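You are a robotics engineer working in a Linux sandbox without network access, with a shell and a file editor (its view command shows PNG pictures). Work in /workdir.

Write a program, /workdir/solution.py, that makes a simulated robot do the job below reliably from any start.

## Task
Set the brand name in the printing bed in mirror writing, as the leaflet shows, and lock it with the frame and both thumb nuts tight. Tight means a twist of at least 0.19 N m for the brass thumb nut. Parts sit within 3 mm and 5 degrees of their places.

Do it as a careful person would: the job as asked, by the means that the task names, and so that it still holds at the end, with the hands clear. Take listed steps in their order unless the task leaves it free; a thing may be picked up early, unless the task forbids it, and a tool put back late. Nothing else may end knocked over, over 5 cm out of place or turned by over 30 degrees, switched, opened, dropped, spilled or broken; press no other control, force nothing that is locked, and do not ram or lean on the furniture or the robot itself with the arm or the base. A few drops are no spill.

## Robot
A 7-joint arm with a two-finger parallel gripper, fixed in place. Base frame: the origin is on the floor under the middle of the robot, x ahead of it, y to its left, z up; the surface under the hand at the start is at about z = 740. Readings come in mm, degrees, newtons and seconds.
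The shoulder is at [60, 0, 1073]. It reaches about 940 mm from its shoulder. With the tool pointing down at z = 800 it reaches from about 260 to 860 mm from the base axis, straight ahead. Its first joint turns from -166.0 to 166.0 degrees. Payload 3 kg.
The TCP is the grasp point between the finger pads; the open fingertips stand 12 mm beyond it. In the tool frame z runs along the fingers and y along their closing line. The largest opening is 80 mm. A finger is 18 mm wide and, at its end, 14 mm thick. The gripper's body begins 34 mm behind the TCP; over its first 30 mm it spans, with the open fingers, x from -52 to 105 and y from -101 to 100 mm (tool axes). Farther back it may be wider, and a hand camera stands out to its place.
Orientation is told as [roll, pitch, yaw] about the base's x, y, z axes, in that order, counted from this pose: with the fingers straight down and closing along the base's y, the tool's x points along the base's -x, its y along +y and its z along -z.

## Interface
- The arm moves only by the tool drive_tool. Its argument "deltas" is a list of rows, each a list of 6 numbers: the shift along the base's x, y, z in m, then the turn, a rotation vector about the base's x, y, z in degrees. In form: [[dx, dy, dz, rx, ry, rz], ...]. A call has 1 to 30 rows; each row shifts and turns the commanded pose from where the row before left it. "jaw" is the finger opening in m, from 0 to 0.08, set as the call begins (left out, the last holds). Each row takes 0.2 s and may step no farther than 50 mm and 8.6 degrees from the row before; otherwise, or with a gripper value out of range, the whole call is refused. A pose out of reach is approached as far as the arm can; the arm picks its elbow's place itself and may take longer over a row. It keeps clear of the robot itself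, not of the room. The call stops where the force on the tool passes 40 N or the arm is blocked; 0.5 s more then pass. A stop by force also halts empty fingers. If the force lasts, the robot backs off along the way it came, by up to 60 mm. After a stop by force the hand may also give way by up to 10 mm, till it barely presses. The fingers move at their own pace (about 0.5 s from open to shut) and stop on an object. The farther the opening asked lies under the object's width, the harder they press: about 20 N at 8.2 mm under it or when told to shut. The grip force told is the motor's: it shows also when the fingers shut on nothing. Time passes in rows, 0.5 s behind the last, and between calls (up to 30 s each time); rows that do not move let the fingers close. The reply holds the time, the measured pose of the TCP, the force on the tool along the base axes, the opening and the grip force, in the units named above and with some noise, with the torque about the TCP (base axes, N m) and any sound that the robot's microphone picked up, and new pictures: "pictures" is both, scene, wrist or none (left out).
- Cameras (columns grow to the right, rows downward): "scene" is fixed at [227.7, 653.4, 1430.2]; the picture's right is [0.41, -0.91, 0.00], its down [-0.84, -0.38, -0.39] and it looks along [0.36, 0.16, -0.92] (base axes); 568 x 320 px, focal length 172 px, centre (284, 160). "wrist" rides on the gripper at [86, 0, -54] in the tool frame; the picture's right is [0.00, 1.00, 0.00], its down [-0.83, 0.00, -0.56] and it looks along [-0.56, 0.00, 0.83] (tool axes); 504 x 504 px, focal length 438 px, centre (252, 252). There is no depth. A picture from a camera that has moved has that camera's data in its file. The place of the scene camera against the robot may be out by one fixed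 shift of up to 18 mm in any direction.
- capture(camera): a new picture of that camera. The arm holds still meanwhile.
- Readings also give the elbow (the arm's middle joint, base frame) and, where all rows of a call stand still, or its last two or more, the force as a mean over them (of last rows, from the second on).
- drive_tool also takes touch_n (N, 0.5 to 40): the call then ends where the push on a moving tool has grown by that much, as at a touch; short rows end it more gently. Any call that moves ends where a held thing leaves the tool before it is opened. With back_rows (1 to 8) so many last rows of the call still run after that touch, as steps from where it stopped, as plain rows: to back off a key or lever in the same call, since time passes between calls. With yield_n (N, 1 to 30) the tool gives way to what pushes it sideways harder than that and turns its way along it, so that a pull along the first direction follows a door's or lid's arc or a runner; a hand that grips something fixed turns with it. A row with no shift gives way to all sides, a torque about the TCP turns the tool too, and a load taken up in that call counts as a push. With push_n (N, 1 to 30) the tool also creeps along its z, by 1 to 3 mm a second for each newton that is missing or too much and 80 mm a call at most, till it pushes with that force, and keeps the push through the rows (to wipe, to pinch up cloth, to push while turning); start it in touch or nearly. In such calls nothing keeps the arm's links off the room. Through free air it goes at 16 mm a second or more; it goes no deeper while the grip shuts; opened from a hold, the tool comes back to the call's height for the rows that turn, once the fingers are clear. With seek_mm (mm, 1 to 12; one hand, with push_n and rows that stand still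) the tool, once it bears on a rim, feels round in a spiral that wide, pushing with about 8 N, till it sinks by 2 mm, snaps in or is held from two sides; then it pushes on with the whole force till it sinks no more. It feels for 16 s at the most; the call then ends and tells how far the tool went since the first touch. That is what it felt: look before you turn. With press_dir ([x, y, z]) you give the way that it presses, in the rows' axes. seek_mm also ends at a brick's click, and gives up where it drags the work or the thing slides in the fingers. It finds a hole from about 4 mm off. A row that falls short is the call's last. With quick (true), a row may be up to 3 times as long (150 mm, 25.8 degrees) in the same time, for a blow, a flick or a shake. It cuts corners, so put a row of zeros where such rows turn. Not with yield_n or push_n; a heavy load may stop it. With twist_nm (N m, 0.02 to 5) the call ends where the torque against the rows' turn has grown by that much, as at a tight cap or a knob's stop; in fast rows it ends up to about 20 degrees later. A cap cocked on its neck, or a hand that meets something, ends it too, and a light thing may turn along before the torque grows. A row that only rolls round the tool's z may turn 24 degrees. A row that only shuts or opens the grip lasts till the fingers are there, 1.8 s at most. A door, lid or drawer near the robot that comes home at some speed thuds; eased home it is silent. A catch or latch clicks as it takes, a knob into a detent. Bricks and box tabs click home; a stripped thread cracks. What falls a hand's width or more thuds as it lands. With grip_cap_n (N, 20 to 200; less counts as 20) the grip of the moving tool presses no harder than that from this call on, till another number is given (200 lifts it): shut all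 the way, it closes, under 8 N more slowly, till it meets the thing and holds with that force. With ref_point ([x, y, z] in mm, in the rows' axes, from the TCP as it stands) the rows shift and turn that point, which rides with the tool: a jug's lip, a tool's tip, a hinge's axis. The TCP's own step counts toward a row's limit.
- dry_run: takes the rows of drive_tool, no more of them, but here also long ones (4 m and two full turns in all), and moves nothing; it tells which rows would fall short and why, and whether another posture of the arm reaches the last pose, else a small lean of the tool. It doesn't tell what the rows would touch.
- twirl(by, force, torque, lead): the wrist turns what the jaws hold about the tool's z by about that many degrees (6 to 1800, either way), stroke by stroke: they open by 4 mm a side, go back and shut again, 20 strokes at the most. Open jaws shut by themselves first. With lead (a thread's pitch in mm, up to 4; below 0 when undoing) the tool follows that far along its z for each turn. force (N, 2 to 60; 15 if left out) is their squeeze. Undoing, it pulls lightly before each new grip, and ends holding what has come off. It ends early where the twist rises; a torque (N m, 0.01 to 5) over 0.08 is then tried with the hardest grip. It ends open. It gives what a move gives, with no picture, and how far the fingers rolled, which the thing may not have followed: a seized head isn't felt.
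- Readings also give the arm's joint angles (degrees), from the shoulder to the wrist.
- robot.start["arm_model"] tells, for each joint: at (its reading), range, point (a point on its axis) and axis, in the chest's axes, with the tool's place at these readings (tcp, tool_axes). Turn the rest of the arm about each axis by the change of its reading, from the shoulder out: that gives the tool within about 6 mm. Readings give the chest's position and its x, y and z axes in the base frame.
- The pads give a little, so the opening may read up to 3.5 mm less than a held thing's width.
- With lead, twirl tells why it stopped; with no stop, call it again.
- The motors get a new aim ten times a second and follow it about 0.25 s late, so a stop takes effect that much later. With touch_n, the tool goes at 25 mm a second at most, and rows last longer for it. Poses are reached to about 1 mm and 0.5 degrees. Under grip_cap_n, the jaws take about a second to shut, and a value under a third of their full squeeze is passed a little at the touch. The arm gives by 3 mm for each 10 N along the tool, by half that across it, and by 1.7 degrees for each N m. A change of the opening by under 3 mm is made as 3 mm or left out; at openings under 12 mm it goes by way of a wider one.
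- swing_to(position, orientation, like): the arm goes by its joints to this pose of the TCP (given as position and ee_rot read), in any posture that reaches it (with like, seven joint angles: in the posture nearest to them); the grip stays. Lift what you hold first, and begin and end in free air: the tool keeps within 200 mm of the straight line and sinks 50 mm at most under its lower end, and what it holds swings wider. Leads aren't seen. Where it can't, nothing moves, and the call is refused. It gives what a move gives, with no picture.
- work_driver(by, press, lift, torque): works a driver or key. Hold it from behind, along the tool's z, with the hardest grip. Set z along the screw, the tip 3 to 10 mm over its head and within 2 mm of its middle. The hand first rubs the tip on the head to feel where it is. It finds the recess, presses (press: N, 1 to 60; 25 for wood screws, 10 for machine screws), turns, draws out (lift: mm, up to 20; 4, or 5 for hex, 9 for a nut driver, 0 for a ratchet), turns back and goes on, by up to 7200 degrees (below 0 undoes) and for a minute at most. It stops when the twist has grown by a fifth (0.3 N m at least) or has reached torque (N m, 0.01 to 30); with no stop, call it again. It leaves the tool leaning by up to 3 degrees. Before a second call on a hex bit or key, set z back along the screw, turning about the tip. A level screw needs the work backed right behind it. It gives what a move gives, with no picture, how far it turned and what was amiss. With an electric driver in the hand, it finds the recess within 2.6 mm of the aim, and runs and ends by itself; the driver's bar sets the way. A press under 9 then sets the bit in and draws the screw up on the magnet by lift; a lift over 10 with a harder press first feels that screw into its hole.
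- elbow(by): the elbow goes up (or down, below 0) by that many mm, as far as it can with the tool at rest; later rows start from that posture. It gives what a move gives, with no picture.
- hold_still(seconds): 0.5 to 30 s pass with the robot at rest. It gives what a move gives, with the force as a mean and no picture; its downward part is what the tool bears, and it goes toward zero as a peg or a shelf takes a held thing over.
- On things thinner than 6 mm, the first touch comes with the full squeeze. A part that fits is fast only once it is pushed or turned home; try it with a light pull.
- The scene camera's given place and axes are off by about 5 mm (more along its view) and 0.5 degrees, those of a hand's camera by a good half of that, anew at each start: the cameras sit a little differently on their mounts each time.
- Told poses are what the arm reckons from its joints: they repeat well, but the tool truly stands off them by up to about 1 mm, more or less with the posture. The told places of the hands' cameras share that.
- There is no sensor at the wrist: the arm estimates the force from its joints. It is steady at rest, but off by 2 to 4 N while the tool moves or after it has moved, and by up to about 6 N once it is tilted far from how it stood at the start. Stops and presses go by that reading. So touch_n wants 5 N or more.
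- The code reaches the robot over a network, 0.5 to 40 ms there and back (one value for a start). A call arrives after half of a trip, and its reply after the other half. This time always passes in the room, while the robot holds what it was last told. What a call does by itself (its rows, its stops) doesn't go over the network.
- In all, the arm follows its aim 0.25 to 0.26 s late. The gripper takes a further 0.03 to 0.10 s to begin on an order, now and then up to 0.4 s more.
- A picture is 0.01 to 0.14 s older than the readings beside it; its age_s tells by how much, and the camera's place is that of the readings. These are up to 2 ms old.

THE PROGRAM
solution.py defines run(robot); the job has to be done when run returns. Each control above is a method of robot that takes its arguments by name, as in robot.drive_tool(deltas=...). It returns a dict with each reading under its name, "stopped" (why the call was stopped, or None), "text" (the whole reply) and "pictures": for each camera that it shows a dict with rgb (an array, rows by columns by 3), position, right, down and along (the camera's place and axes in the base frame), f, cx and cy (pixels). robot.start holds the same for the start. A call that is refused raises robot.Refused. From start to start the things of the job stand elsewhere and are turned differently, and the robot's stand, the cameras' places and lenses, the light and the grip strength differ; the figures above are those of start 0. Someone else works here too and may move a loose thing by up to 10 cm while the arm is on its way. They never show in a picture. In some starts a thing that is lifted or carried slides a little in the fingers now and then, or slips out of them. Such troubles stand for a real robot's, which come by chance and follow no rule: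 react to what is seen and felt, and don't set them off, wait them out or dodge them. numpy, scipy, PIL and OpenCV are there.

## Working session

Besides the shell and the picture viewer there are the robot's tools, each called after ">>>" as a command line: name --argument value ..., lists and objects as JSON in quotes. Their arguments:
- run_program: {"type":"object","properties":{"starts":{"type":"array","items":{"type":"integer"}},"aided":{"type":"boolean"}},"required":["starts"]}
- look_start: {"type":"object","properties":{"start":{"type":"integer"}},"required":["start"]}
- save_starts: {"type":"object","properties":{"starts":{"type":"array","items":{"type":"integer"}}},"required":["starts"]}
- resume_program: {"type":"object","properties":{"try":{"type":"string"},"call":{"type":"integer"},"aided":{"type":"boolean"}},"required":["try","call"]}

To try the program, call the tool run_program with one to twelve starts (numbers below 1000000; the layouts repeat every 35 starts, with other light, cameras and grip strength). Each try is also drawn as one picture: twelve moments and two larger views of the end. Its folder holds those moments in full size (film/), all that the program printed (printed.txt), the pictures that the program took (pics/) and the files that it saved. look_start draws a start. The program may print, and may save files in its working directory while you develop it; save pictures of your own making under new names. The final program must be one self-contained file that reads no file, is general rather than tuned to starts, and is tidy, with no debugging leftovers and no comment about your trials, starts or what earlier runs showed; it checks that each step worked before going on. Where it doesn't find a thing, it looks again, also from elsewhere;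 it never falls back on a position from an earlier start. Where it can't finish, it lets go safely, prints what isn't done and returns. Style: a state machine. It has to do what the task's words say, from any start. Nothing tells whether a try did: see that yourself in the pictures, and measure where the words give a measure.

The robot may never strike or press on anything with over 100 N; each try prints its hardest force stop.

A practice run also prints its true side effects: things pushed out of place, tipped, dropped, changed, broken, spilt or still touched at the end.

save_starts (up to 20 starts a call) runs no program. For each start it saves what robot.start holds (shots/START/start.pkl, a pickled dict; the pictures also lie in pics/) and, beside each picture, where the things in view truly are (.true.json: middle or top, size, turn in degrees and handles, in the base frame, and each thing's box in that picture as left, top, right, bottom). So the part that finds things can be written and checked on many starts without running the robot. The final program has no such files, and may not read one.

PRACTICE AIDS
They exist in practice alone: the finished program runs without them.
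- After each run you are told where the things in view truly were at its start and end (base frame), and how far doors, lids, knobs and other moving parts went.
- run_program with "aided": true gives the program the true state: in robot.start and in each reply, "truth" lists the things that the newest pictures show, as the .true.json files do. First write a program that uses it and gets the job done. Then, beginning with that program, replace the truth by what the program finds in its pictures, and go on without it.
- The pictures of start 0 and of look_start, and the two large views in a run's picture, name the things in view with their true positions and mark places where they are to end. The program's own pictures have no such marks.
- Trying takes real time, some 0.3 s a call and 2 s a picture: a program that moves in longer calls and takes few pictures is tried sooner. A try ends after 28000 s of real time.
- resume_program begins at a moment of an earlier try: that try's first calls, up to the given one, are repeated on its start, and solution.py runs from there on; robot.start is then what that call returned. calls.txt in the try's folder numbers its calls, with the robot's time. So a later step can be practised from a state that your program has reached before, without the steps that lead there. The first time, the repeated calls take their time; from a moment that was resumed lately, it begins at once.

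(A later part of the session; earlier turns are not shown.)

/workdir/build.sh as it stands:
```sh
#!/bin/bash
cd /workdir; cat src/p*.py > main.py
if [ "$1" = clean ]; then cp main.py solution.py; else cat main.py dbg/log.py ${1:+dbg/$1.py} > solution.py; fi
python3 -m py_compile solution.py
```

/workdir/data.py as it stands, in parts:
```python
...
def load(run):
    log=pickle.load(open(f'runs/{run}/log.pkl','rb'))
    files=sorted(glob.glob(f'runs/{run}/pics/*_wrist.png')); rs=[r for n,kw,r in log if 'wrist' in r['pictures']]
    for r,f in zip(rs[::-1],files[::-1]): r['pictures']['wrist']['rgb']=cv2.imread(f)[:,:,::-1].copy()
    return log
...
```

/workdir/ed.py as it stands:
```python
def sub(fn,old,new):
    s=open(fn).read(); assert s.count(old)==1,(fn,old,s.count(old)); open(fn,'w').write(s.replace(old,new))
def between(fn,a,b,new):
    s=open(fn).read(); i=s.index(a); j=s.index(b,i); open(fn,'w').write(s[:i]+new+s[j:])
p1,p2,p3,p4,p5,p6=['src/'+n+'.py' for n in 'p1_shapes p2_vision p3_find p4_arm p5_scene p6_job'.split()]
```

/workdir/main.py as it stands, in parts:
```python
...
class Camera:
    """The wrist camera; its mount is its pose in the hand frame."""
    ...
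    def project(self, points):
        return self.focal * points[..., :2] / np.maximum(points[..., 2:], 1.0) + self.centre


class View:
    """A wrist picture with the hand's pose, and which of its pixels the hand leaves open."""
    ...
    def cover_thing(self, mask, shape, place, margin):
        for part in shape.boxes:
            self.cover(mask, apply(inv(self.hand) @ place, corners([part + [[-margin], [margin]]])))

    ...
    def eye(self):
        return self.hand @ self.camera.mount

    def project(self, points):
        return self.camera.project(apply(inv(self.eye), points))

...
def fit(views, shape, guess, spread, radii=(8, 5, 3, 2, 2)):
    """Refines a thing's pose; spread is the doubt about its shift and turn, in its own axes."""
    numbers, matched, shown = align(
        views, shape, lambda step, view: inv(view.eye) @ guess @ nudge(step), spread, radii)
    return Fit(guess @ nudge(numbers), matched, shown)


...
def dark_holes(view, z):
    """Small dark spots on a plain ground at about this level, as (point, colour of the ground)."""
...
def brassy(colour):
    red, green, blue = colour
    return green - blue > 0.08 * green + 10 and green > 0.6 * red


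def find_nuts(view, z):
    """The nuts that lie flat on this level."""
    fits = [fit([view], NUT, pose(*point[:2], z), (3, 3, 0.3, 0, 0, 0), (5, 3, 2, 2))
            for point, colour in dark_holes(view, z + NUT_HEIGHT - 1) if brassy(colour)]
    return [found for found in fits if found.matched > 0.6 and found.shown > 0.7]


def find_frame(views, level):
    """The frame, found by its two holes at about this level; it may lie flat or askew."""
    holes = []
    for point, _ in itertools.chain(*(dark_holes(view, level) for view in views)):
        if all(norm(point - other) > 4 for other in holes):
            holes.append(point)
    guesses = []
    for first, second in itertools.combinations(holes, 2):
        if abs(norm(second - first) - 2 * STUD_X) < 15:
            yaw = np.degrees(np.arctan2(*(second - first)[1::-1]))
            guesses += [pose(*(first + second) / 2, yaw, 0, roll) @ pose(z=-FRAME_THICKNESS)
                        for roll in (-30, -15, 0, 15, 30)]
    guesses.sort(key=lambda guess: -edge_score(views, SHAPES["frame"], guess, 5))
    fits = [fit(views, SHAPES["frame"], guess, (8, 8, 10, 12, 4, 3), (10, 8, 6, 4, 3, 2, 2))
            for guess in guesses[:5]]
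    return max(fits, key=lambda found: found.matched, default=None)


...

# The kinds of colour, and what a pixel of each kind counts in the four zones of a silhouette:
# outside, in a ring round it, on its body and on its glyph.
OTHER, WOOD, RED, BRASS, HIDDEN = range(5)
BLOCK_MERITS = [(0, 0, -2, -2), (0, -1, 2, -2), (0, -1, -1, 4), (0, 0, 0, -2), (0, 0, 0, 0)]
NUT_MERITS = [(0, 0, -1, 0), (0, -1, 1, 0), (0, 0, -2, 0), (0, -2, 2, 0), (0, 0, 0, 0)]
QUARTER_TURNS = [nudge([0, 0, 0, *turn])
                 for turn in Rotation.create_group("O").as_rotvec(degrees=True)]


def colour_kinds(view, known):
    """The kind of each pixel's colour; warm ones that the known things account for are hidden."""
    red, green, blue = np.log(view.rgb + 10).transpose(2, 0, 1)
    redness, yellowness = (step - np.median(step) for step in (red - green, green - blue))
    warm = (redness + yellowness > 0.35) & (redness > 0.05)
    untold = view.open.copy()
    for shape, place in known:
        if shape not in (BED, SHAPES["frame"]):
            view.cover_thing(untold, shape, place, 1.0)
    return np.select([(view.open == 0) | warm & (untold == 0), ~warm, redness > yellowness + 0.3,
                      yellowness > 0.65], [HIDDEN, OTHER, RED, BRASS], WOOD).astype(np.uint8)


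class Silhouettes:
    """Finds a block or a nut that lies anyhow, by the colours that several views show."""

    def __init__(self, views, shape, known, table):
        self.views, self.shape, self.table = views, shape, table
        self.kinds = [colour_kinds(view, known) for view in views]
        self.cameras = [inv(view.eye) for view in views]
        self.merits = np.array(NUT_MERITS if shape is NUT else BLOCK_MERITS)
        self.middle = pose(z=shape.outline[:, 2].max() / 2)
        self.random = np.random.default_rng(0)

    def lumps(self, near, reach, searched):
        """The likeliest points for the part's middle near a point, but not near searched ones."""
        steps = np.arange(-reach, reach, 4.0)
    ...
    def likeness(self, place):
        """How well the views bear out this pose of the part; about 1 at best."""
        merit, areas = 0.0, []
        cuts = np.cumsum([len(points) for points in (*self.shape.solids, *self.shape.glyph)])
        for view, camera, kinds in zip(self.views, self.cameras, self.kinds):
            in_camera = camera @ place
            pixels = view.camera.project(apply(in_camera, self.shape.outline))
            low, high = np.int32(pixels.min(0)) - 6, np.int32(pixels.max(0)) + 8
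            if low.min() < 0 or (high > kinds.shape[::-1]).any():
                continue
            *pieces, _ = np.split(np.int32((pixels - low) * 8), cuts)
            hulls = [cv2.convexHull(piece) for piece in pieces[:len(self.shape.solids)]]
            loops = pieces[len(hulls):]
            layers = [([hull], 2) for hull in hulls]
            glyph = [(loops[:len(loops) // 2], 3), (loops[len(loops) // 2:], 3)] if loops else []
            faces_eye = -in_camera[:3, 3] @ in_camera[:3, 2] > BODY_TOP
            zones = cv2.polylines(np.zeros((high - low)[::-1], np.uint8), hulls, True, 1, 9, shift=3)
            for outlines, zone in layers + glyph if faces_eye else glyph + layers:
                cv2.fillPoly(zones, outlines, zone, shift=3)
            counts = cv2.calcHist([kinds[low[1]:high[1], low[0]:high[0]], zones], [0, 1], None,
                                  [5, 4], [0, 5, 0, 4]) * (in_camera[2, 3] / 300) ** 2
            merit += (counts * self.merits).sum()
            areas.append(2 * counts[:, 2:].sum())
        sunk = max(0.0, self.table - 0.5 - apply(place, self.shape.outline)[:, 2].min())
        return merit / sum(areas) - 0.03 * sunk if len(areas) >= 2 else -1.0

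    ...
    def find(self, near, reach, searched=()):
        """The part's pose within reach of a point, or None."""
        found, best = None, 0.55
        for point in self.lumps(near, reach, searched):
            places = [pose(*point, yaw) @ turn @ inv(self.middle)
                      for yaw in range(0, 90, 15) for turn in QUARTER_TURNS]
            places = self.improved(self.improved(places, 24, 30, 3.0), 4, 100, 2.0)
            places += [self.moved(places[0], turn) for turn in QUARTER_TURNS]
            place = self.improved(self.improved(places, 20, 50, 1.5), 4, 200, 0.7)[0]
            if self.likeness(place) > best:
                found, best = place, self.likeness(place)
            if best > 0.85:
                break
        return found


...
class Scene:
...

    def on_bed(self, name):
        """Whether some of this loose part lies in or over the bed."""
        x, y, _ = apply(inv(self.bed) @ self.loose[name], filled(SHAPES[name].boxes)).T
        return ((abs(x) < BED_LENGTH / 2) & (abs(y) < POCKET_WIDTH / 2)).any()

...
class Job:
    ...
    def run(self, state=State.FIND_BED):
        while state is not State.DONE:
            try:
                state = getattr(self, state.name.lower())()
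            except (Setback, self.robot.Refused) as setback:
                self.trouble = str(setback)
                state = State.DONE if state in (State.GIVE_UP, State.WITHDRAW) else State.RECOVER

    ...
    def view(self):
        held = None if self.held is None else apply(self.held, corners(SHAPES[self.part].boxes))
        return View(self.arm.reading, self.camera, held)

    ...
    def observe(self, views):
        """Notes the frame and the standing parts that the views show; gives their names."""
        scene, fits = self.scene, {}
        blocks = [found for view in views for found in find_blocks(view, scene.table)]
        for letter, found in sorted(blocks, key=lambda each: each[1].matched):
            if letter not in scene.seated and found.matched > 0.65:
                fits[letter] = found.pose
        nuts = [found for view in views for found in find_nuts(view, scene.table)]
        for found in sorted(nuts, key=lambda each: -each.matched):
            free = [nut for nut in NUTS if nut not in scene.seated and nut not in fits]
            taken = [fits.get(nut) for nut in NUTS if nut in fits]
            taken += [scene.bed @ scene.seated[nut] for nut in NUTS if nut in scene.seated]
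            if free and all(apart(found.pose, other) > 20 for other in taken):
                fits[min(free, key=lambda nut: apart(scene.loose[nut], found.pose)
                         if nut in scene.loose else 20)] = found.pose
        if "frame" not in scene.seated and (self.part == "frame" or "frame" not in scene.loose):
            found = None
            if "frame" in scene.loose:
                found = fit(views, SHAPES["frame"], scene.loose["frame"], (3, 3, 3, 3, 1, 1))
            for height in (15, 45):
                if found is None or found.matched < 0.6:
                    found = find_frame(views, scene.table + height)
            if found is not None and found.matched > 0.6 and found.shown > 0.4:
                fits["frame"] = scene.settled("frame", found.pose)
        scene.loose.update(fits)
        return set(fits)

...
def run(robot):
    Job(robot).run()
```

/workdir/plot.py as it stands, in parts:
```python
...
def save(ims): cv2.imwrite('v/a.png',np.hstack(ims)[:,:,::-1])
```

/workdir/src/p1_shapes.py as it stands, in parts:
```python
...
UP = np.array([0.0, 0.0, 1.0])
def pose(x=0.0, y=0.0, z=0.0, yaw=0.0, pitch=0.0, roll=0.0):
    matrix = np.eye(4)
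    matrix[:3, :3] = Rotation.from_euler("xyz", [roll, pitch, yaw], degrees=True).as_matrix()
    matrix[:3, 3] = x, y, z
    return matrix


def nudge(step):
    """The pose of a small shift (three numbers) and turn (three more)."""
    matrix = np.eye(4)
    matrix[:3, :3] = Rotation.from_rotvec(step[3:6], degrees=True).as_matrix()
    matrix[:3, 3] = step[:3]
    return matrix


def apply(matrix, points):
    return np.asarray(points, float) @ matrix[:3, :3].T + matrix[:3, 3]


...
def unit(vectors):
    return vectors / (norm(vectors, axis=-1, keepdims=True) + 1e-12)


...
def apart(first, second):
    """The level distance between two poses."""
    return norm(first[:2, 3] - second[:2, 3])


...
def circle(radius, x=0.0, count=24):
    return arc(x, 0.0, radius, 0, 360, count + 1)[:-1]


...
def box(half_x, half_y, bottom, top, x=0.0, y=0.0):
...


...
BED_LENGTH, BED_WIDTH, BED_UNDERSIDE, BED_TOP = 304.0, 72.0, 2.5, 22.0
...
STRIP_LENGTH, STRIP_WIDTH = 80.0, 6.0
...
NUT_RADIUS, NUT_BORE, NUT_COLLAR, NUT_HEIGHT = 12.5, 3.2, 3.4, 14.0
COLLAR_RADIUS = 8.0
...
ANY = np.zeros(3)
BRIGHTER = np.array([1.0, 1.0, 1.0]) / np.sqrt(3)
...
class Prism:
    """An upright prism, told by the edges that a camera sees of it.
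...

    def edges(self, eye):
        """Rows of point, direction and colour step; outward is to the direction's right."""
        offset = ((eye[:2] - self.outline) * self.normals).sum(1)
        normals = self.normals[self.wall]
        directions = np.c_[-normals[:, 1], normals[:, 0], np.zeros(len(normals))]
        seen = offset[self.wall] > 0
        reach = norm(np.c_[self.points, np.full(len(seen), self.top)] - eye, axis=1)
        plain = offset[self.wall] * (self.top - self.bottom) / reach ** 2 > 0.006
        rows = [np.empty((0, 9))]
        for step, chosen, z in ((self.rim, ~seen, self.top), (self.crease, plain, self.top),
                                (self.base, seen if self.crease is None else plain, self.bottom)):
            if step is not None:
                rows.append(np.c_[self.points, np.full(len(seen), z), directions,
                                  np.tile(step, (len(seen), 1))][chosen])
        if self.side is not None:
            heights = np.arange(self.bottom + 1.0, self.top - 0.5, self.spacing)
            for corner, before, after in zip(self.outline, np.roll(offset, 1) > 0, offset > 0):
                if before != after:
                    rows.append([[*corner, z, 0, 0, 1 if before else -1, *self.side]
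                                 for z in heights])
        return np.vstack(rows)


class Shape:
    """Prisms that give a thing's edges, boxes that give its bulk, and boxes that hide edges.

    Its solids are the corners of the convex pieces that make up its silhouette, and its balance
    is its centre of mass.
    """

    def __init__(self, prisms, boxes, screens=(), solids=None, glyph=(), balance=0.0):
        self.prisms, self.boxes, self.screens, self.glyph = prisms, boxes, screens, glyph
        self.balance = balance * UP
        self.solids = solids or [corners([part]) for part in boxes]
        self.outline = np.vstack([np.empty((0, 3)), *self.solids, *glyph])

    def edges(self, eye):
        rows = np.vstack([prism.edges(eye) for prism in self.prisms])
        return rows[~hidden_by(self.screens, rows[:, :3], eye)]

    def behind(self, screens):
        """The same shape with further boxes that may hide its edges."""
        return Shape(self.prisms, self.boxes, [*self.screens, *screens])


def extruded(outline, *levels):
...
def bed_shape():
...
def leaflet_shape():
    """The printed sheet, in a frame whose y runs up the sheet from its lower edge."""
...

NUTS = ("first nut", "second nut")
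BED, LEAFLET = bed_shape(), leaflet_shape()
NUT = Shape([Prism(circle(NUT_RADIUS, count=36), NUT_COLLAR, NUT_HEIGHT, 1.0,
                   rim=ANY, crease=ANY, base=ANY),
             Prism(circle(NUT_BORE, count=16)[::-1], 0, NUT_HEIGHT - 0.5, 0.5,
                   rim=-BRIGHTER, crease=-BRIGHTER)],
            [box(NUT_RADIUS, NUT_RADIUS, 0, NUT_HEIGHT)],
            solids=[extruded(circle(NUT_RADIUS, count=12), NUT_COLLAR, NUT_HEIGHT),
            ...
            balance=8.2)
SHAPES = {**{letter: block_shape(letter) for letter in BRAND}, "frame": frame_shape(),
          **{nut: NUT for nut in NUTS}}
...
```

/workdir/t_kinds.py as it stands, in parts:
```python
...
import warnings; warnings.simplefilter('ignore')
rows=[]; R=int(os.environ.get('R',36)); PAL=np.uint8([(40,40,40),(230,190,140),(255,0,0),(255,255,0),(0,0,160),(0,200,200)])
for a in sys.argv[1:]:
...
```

View /workdir/v/a.png

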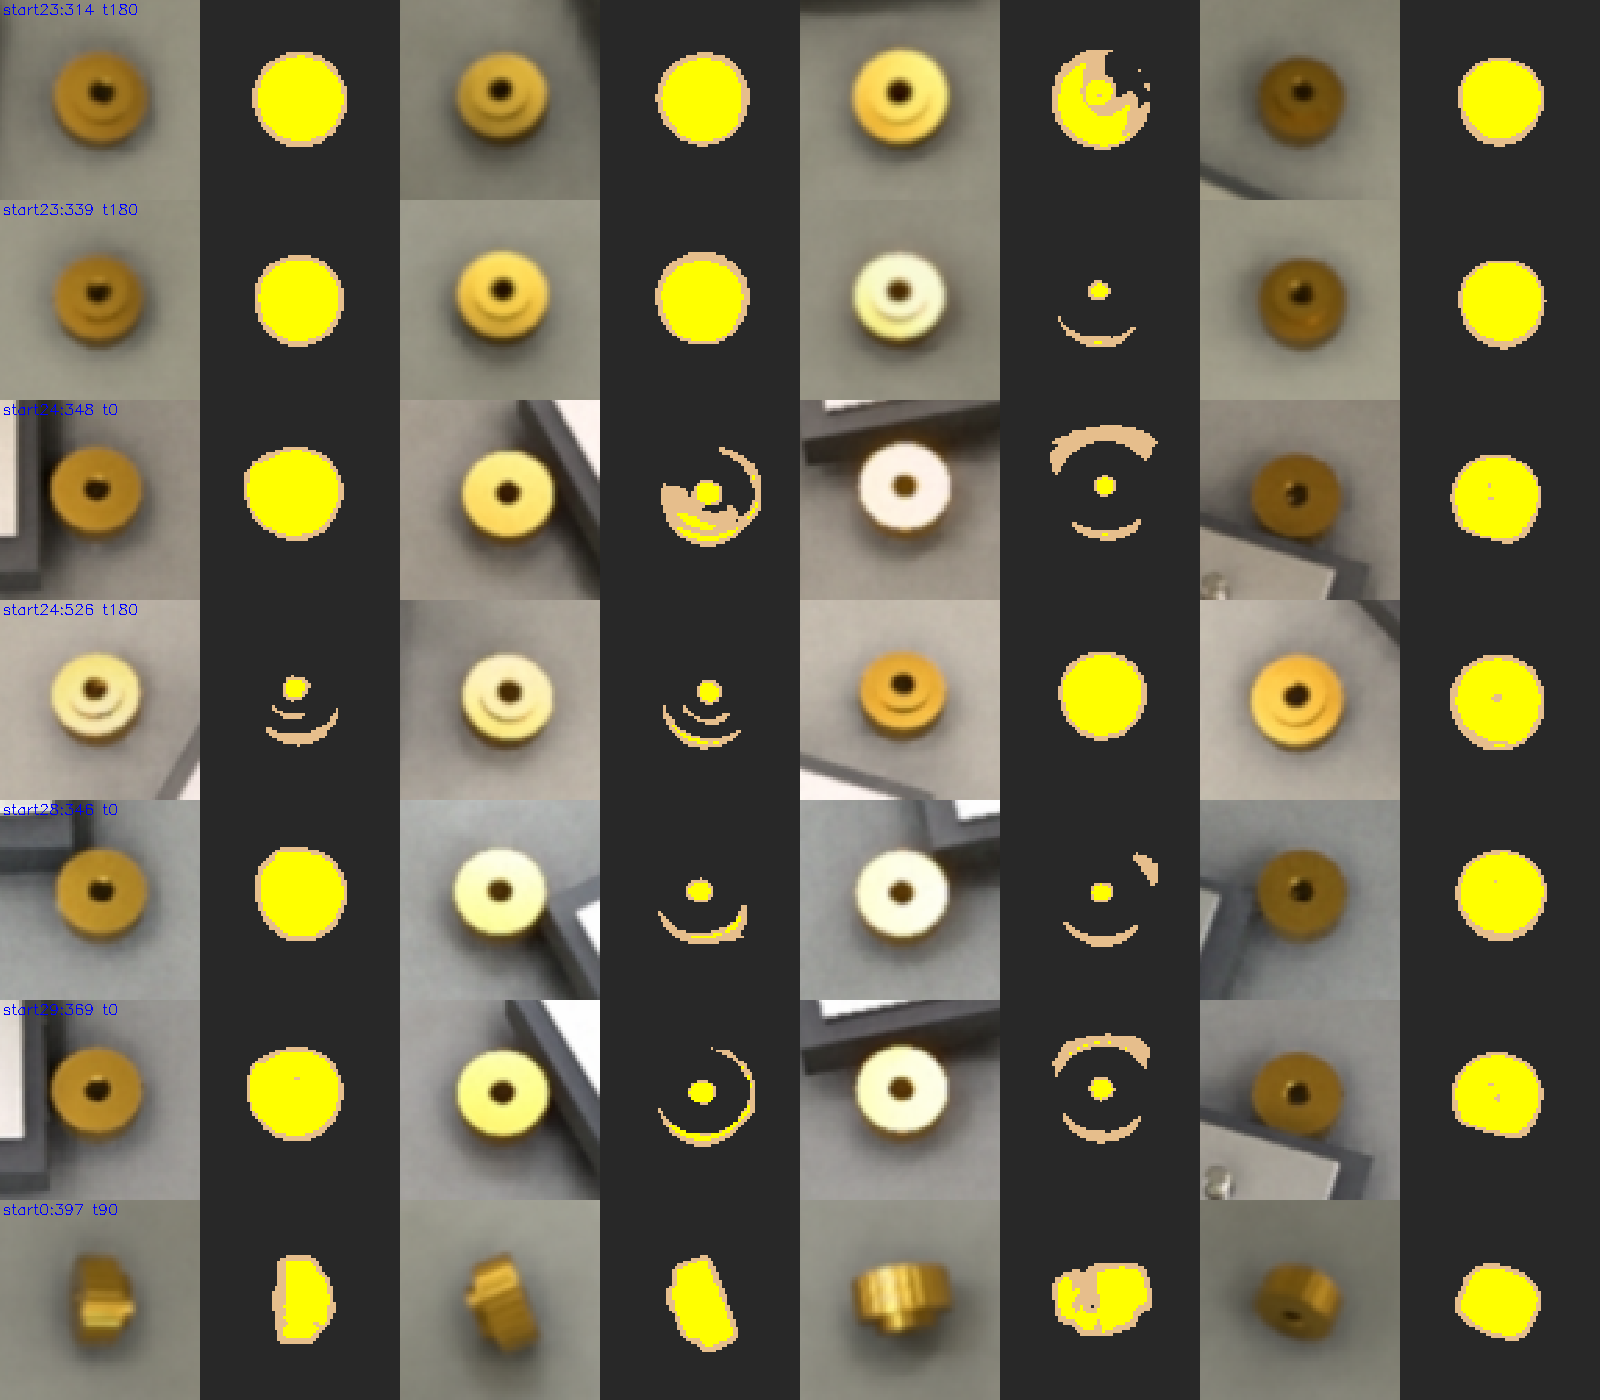

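```bash
cd /workdir && cat ov.py | head -30; cat > t_flip.py <<'EOF'
from data import *
import sys,multiprocessing as mp
def over(r,**k):
    return Shape([Prism(circle(NUT_RADIUS,count=36),0,NUT_HEIGHT-NUT_COLLAR,1.0,rim=ANY,crease=ANY,base=ANY),
        Prism(circle(r),NUT_HEIGHT-NUT_COLLAR,NUT_HEIGHT,1.0,**k),NUT.prisms[1]],NUT.boxes)
MODELS=[NUT,over(7.5),over(7.0,crease=-BRIGHTER,base=BRIGHTER),over(7.5,crease=-BRIGHTER,base=BRIGHTER),over(8,crease=-BRIGHTER,base=BRIGHTER),over(7.5,crease=ANY,base=ANY)]
def one(run):
    log=load(run); table,bed,leaf,mount=pickle.load(open(f'runs/{run}/cal.pkl','rb')); cam=Camera(log[0][2]); cam.mount=mount; rows=[]
    for i,(n,kw,r) in enumerate(log):
        if i<12 or 'wrist' not in r['pictures'] or r['pictures']['wrist']['rgb'] is None or r['grip_width']<70: continue
        T=[t for t in r.get('truth',[]) if 'nut' in t['name'] and abs(t['centre'][2]-747)<2 and (t['tilt']<3 or t['tilt']>177)]
        if not T or (i%3 and all(t['tilt']<90 for t in T)): continue
        v=View(r,cam)
        for point,colour in dark_holes(v,table+NUT_HEIGHT-1):
            t=[t for t in T if norm(t['centre'][:2]-point[:2])<6]
            if t:
                F=[fit([v],m,pose(*point[:2],table),(3,3,0.3,0,0,0),(5,3,2,2)) for m in MODELS]
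                ray=unit(v.eye[:3,3]-point)
                if F[0].shown>0.7: rows.append((int(run[:3]),int(run.split('start')[1]),i,t[0]['tilt']>90,brassy(colour),np.degrees(np.arccos(ray[2])),norm(v.eye[:3,3]-point),*[f.matched for f in F]))
    return rows
if __name__=='__main__':
    runs=[os.path.basename(p) for p in sorted(glob.glob('runs/02[67]_*'))]
    with mp.Pool(2) as p: A=np.array([x for r in p.map(one,runs) for x in r],float)
    np.save('v/flip.npy',A); print(len(A),A[:,3].sum())
    for k in range(1,len(MODELS)):
        d=A[:,7+k]-A[:,7]
        print(k,'upright',np.round(np.percentile(d[A[:,3]==0],[1,10,50,90,99,100]),2),'flipped',np.round(np.percentile(d[A[:,3]==1],[0,1,10,50,90,99]),2),'m flipped %.2f'%A[A[:,3]==1,7+k].mean())
    print('upright m',np.round(np.percentile(A[A[:,3]==0,7],[1,10,50,90]),2),'on flipped',np.round(np.percentile(A[A[:,3]==1,7],[1,10,50,90]),2),'brassy',A[:,4].mean())
EOF
OMP_NUM_THREADS=1 timeout 570 python3 t_flip.py
```

```text
from data import *
import sys
def draw(view,items,scale=2,crop=None):
    im=cv2.resize(np.clip(view.rgb,0,255).astype(np.uint8),None,fx=scale,fy=scale,interpolation=cv2.INTER_CUBIC)
    for shape,P,c in items:
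        _,px,_,_,_=projected_edges(view,shape,inv(view.eye)@P,view.whole)
        for u in px: cv2.circle(im,tuple(int(v) for v in (u+0.5)*scale),1,c,-1)
    if crop: im=im[crop[1]*scale:crop[3]*scale,crop[0]*scale:crop[2]*scale]
    return im[::-1,::-1].copy()
def grid(ims,n=4):
    ims=ims+[ims[0]*0]*(-len(ims)%n)
    cv2.imwrite('v/a.png',np.vstack([np.hstack(ims[i:i+n]) for i in range(0,len(ims),n)])[:,:,::-1])
def opened(run):
    log=load(run); cam=Camera(log[0][2]); table,bed,leaf,cam.mount=pickle.load(open(f'runs/{run}/cal.pkl','rb')); return log,cam,bed
def helds(run):
    out={}; part=None
    for l in open(f'runs/{run}/say.txt'):
        m=re.match(r'\[(\d+)\] [A-Z_]+ (.*) t=',l)
        if m: part=m[2]
        m=re.match(r'\[(\d+)\] +held \(([^)]*)\)',l)
        if m: v=[float(x) for x in m[2].replace('|','').split()]; out[int(m[1])]=(part,pose(*v[:3],*v[:2:-1]))
    return out
if __name__=='__main__':
    run=sys.argv[1]; log,cam,bed=opened(run); H=helds(run); ims=[]
    for i in map(int,sys.argv[2:]):
        v=View(log[i][2],cam)
        ims.append(draw(v,[(SHAPES[H[i][0]],v.hand@H[i][1],(0,255,255))],2,(120,230,384,504)) if i in H and H[i][0]!='frame' else cv2.resize(draw(v,[(SHAPES[H[i][0]],v.hand@H[i][1],(0,255,255))] if i in H else [],2),(528,548),interpolation=cv2.INTER_AREA)); cv2.putText(ims[-1],str(i),(5,20),0,.7,(255,0,0),2)
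    grid(ims,3)
478 69.0
1 upright [-0.48 -0.26 -0.2  -0.09  0.    0.  ] flipped [0.04 0.06 0.1  0.18 0.22 0.51] m flipped 0.98
2 upright [-0.48 -0.26 -0.2  -0.09  0.    0.  ] flipped [0.04 0.06 0.1  0.18 0.22 0.51] m flipped 0.98
3 upright [-0.48 -0.26 -0.2  -0.09  0.    0.  ] flipped [0.04 0.06 0.1  0.18 0.22 0.51] m flipped 0.98
4 upright [-0.5  -0.27 -0.2  -0.09  0.    0.  ] flipped [0.04 0.06 0.1  0.18 0.22 0.51] m flipped 0.98
5 upright [-0.48 -0.26 -0.2  -0.09  0.    0.  ] flipped [0.04 0.06 0.1  0.18 0.22 0.51] m flipped 0.98
upright m [0.78 0.91 1.   1.  ] on flipped [0.41 0.77 0.82 0.87] brassy 0.9476987447698745
```

```bash
cd /workdir && cat > e4.py <<'EOF'
from ed import *
sub(p1,'''    Its solids are the corners of the convex pieces that make up its silhouette, and its balance
    is its centre of mass.
    """

    def __init__(self, prisms, boxes, screens=(), solids=None, glyph=(), balance=0.0):
        self.prisms, self.boxes, self.screens, self.glyph = prisms, boxes, screens, glyph
        self.balance = balance * UP
''','''    Its solids are the corners of the convex pieces that make up its silhouette, and its balance
    is its centre of mass. Seen from below, it shows the prisms of its underside, if it has such;
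    those are told in a frame that is turned over about x.
    """

    def __init__(self, prisms, boxes, screens=(), solids=None, glyph=(), balance=0.0, underside=()):
        self.prisms, self.boxes, self.screens, self.glyph = prisms, boxes, screens, glyph
        self.balance, self.underside = balance * UP, underside
''')
sub(p1,'''    def edges(self, eye):
        rows = np.vstack([prism.edges(eye) for prism in self.prisms])
''','''    def edges(self, eye):
        if self.underside and eye[2] < 0:
            over = np.array([1, -1, -1, 1, -1, -1, 1, 1, 1])
            return np.vstack([prism.edges(eye * over[:3]) for prism in self.underside]) * over
        rows = np.vstack([prism.edges(eye) for prism in self.prisms])
''')
between(p1,'''NUTS = ("first nut"''','''SHAPES = {''','''def nut_shape():
    def prisms(bottom, top, face):
        return [Prism(circle(NUT_RADIUS, count=36), bottom, top, 1.0, rim=ANY, crease=ANY, base=ANY),
                Prism(circle(NUT_BORE, count=16)[::-1], face - NUT_HEIGHT, face - 0.5, 0.5,
                      rim=-BRIGHTER, crease=-BRIGHTER)]

    return Shape(prisms(NUT_COLLAR, NUT_HEIGHT, NUT_HEIGHT),
                 [box(NUT_RADIUS, NUT_RADIUS, 0, NUT_HEIGHT)],
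                 solids=[extruded(circle(NUT_RADIUS, count=12), NUT_COLLAR, NUT_HEIGHT),
                         extruded(circle(COLLAR_RADIUS, count=12), 0, NUT_COLLAR)],
                 balance=8.2, underside=prisms(-NUT_HEIGHT, -NUT_COLLAR, 0.0))


NUTS = ("first nut", "second nut")
BED, LEAFLET, NUT = bed_shape(), leaflet_shape(), nut_shape()
''')
between(p3,'''def find_nuts(view, z):''','''def find_frame(''','''def fit_nut(views, guess, spread):
    """Refines a nut's pose, and finds out which way round it lies."""
    first, second = (fit(views, NUT, place, spread, (5, 3, 2, 2))
                     for place in (guess, guess @ pose(z=NUT_HEIGHT, roll=180)))
    return second if second.matched > first.matched + 0.02 else first


def find_nuts(view, z):
    """The nuts that lie flat on this level, either way up."""
    fits = [fit_nut([view], pose(*point[:2], z), (3, 3, 0.3, 0, 0, 0))
            for point, colour in dark_holes(view, z + NUT_HEIGHT - 1) if brassy(colour)]
    return [found for found in fits if found.matched > 0.6 and found.shown > 0.7]


''')
sub(p5,'''    def on_bed(self, name):
        """Whether some of this loose part lies in or over the bed."""
''','''    def beside_bed(self, place):
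        x, y, _ = apply(inv(self.bed), place[:3, 3])
        return abs(x) > BED_LENGTH / 2 + 3 or abs(y) > BED_WIDTH / 2 + 3

    def on_bed(self, name):
        """Whether some of this loose part lies in or over the bed."""
''')
sub(p6,'''            if letter not in scene.seated and found.matched > 0.65:
''','''            if letter not in scene.seated and found.matched > 0.65 and scene.beside_bed(found.pose):
''')
between(p6,'''            taken = [fits.get(nut)''','''                fits[min(free''','''            if free and scene.beside_bed(found.pose) and all(
                    apart(found.pose, fits[nut]) > 20 for nut in NUTS if nut in fits):
''')
EOF
python3 e4.py && ./build.sh && R=60 python3 t_kinds.py 027_start21:38 027_start31:131 027_start0:89 022_start32:32 026_start15:208 026_start17:197 027_start28:172
```

```text
(no output)
```

View /workdir/v/a.png

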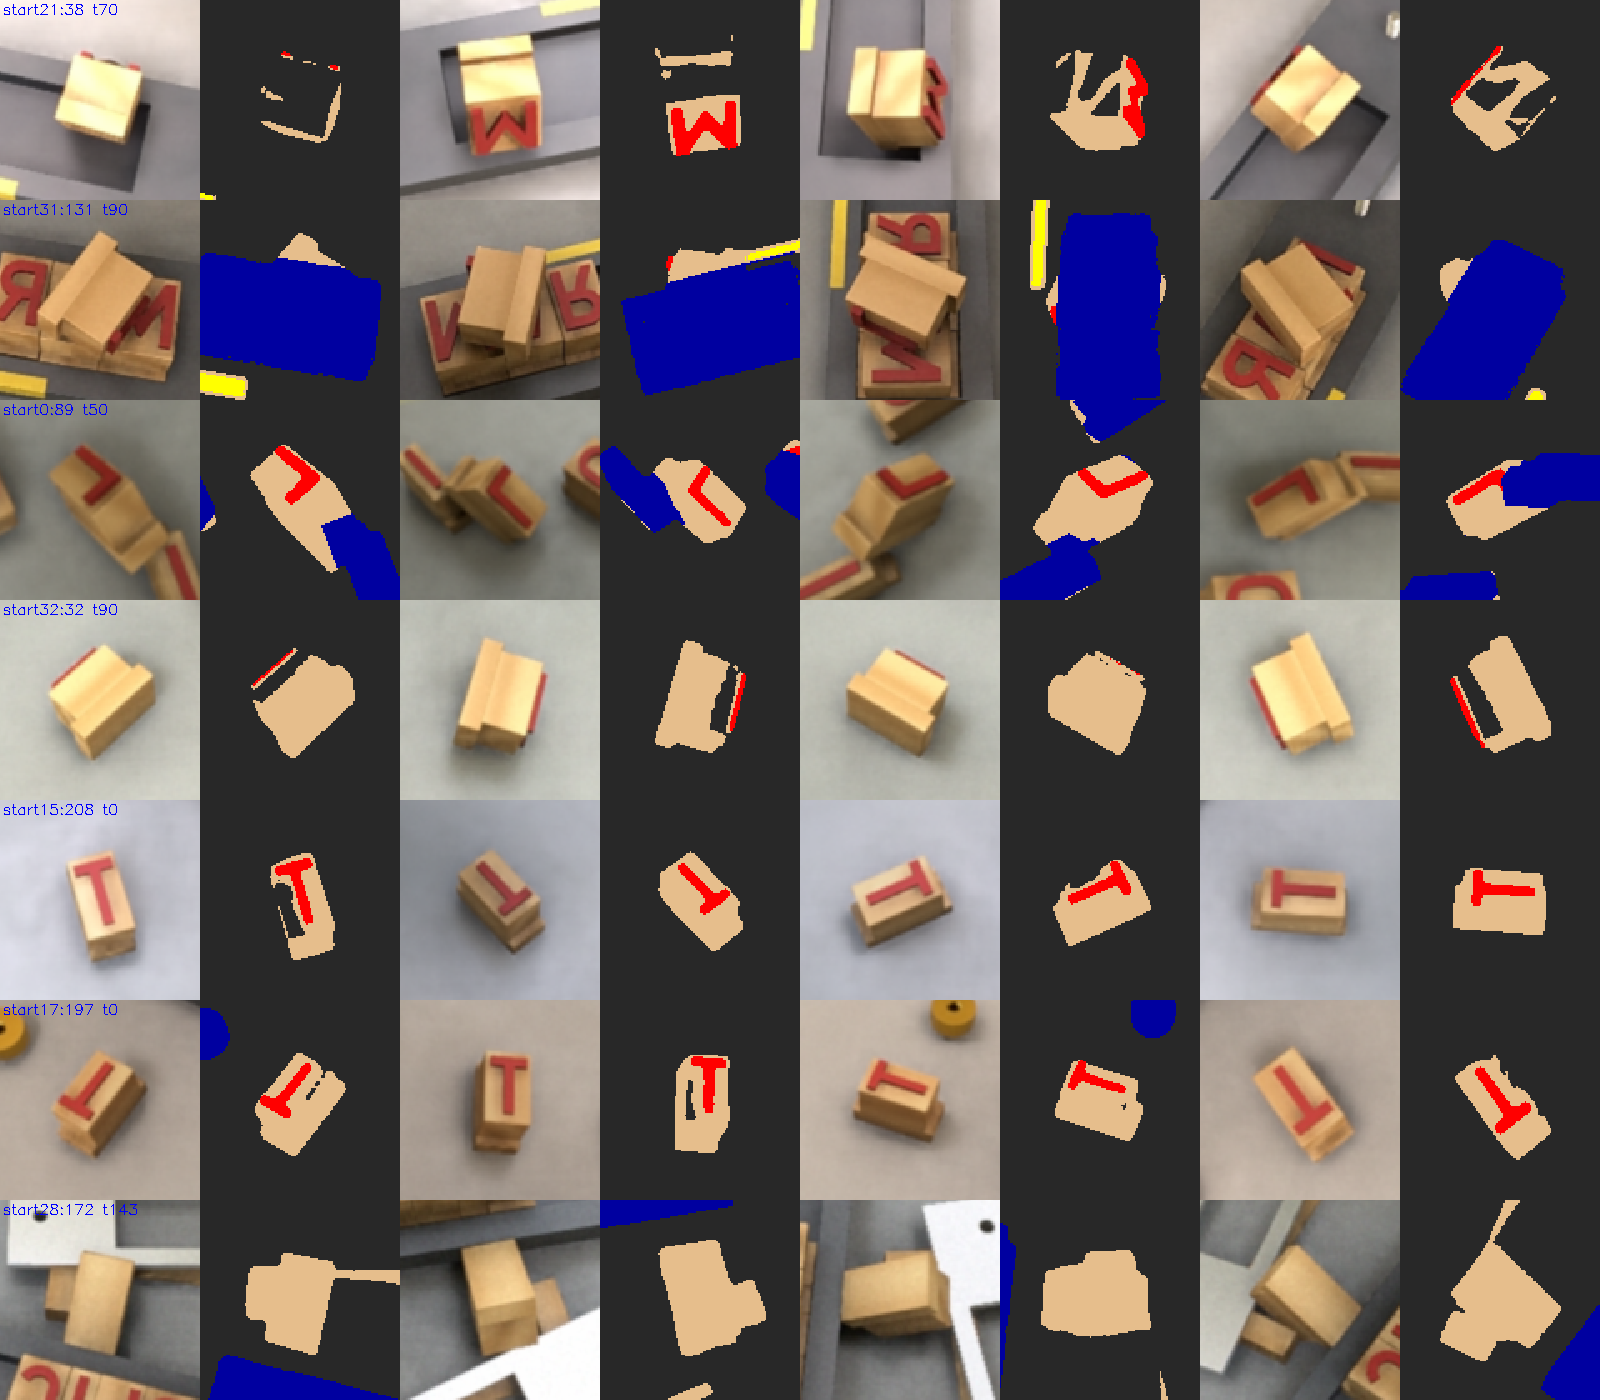

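```bash
cd /workdir && cat > e5.py <<'EOF'
from ed import *
between(p3,'''# The kinds of colour, and what''','''class Silhouettes:''','''# The kinds of colour, and what a pixel of each kind counts in the four zones of a silhouette:
# outside, in a ring round it, on its body and on its glyph.
OTHER, WOOD, RED, BRASS, GLARE, KNOWN_RED, HIDDEN = range(7)
BLOCK_MERITS = [(0, 0, -2, -2), (0, -1, 2, -2), (0, -1, -1, 4), (0, 0, 0, -2), (0, -1, 2, -2),
                (0, 0, -1, 0), (0, 0, 0, 0)]
NUT_MERITS = [(0, 0, -2, 0), (0, -1, 1, 0), (0, 0, -2, 0), (0, -2, 2, 0), (0, -2, 2, 0),
              (0, 0, -1, 0), (0, 0, 0, 0)]
QUARTER_TURNS = [nudge([0, 0, 0, *turn])
                 for turn in Rotation.create_group("O").as_rotvec(degrees=True)]


def colour_kinds(view, known):
    """The kind of each pixel's colour; warm ones that the known things account for are hidden."""
    red, green, blue = np.log(view.rgb + 10).transpose(2, 0, 1)
    redness, yellowness = (step - np.median(step) for step in (red - green, green - blue))
    glaring = view.rgb[..., 0] > 235
    warm = (redness + yellowness > 0.28) & (redness > 0.03)
    kinds = np.select([glaring & (yellowness > 0.12), glaring, ~warm, redness > yellowness + 0.3,
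                       yellowness > 0.65], [GLARE, HIDDEN, OTHER, RED, BRASS], WOOD)
    untold, glyphs = view.open.copy(), np.zeros_like(view.open)
    for shape, place in known:
        if shape is BED:
            view.cover_thing(untold, STRIP, place, 1.0)
        elif shape is not SHAPES["frame"]:
            view.cover_thing(untold, shape, place, 1.0)
        if shape.glyph and place[2, 2] > 0.99:
            loops = [np.int32(8 * view.project(apply(place, loop))) for loop in shape.glyph]
            cv2.fillPoly(glyphs, loops[len(loops) // 2:], 1, shift=3)
    glyphs = cv2.erode(glyphs, np.ones((3, 3))) > 0
    kinds[(untold == 0) & ~glyphs & (kinds != OTHER) | (view.open == 0)] = HIDDEN
    kinds[glyphs & (kinds == RED)] = KNOWN_RED
    return kinds.astype(np.uint8)


''')
sub(p3,'''                                  [5, 4], [0, 5, 0, 4]) * (in_camera[2, 3] / 300) ** 2
            merit += (counts * self.merits).sum()
            areas.append(2 * counts[:, 2:].sum())''','''                                  [7, 4], [0, 7, 0, 4]) * (in_camera[2, 3] / 300) ** 2
            merit += (counts * self.merits).sum()
            areas.append(2 * counts[:HIDDEN, 2:].sum() + 0.3 * counts[HIDDEN, 2:].sum())''')
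sub(p3,'''            places = [pose(*point, yaw) @ turn @ inv(self.middle)
                      for yaw in range(0, 90, 15) for turn in QUARTER_TURNS]
''','''            turns = [pose(yaw=yaw) for yaw in range(0, 90, 15)]
            turns += [pose(0, 0, 0, yaw, 45) for yaw in range(0, 180, 30)]
            places = [pose(*point) @ turn @ quarter @ inv(self.middle)
                      for turn in turns for quarter in QUARTER_TURNS]
''')
sub(p1,'''BED, LEAFLET, NUT = bed_shape(), leaflet_shape(), nut_shape()
''','''BED, LEAFLET, NUT = bed_shape(), leaflet_shape(), nut_shape()
STRIP = Shape([], [box(STRIP_LENGTH / 2, STRIP_WIDTH / 2, BED_TOP, BED_TOP,
                       y=(STRIP_WIDTH - BED_WIDTH) / 2)])
''')
sub('t_kinds.py','(0,0,160),(0,200,200)])','(255,255,255),(160,0,160),(0,0,160)])')
EOF
python3 e5.py && ./build.sh && R=60 python3 t_kinds.py 027_start21:38 027_start31:131 027_start24:348 027_start28:346 026_start15:208 026_start17:197 027_start24:526 && OMP_NUM_THREADS=1 python3 t_sil3.py 027_start21:38 027_start31:131 027_start0:89 027_start0:104 027_start24:348 027_start28:346 026_start15:208 026_start17:197 027_start24:526 022_start32:32 027_start0:397 023_start27:293 2>&1 | cut -c1-170
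```

```text
027_start21:38 M                                           | like 0.97 tilt  71 err   1.2 dtilt    1    | [69 12 37] t70 1s
027_start31:131 L                                           | like 0.71 tilt  98 err   8.6 dtilt    8    | [57 -3 54] t90 6s
027_start0:89 L                                           | like 0.92 tilt  52 err   1.8 dtilt    2    | [ 105 -112   25] t50 5s
027_start0:104 L                                           | like 0.66 tilt  90 err 547.9 dtilt   40    | [ 105 -112   25] t50 3s
027_start24:348 first  seen tilt   0 err   1.8 dtilt    0   | like 0.69 tilt 156 err   5.0 dtilt  156    | [169 -11   6] t0 5s
027_start28:346 first  seen tilt   0 err   0.5 dtilt    0   | like 0.71 tilt   0 err   1.7 dtilt    0    | [-167  163    7] t0 [159 -47   7] t0 5s
026_start15:208 T      seen tilt   0 err   0.3 dtilt    0   | like 0.85 tilt   2 err   0.3 dtilt    2    | [ -67 -111   16] t0 5s
026_start17:197 T      seen tilt   0 err   0.7 dtilt    0   | like 0.88 tilt   3 err   0.7 dtilt    3    | [ -96 -109   16] t0 2s
027_start24:526 second seen tilt 180 err   1.5 dtilt    0   | like 0.77 tilt 178 err   1.9 dtilt   -2    | [-184   17    6] t180 [132  -1  33] t0 6s
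022_start32:32 M                                           | like 0.88 tilt  89 err   1.3 dtilt   -1    | [-324  -75   15] t90 2s
027_start0:397 first                                       | like 0.75 tilt  93 err   0.9 dtilt    3    | [-206   19    6] t0 [226   7  12] t90 6s
023_start27:293 first  seen tilt   0 err   0.7 dtilt    0   | like 0.84 tilt 145 err   5.9 dtilt  145    | [-228   36    7] t0 [-535  -91    9] t0 4s
```

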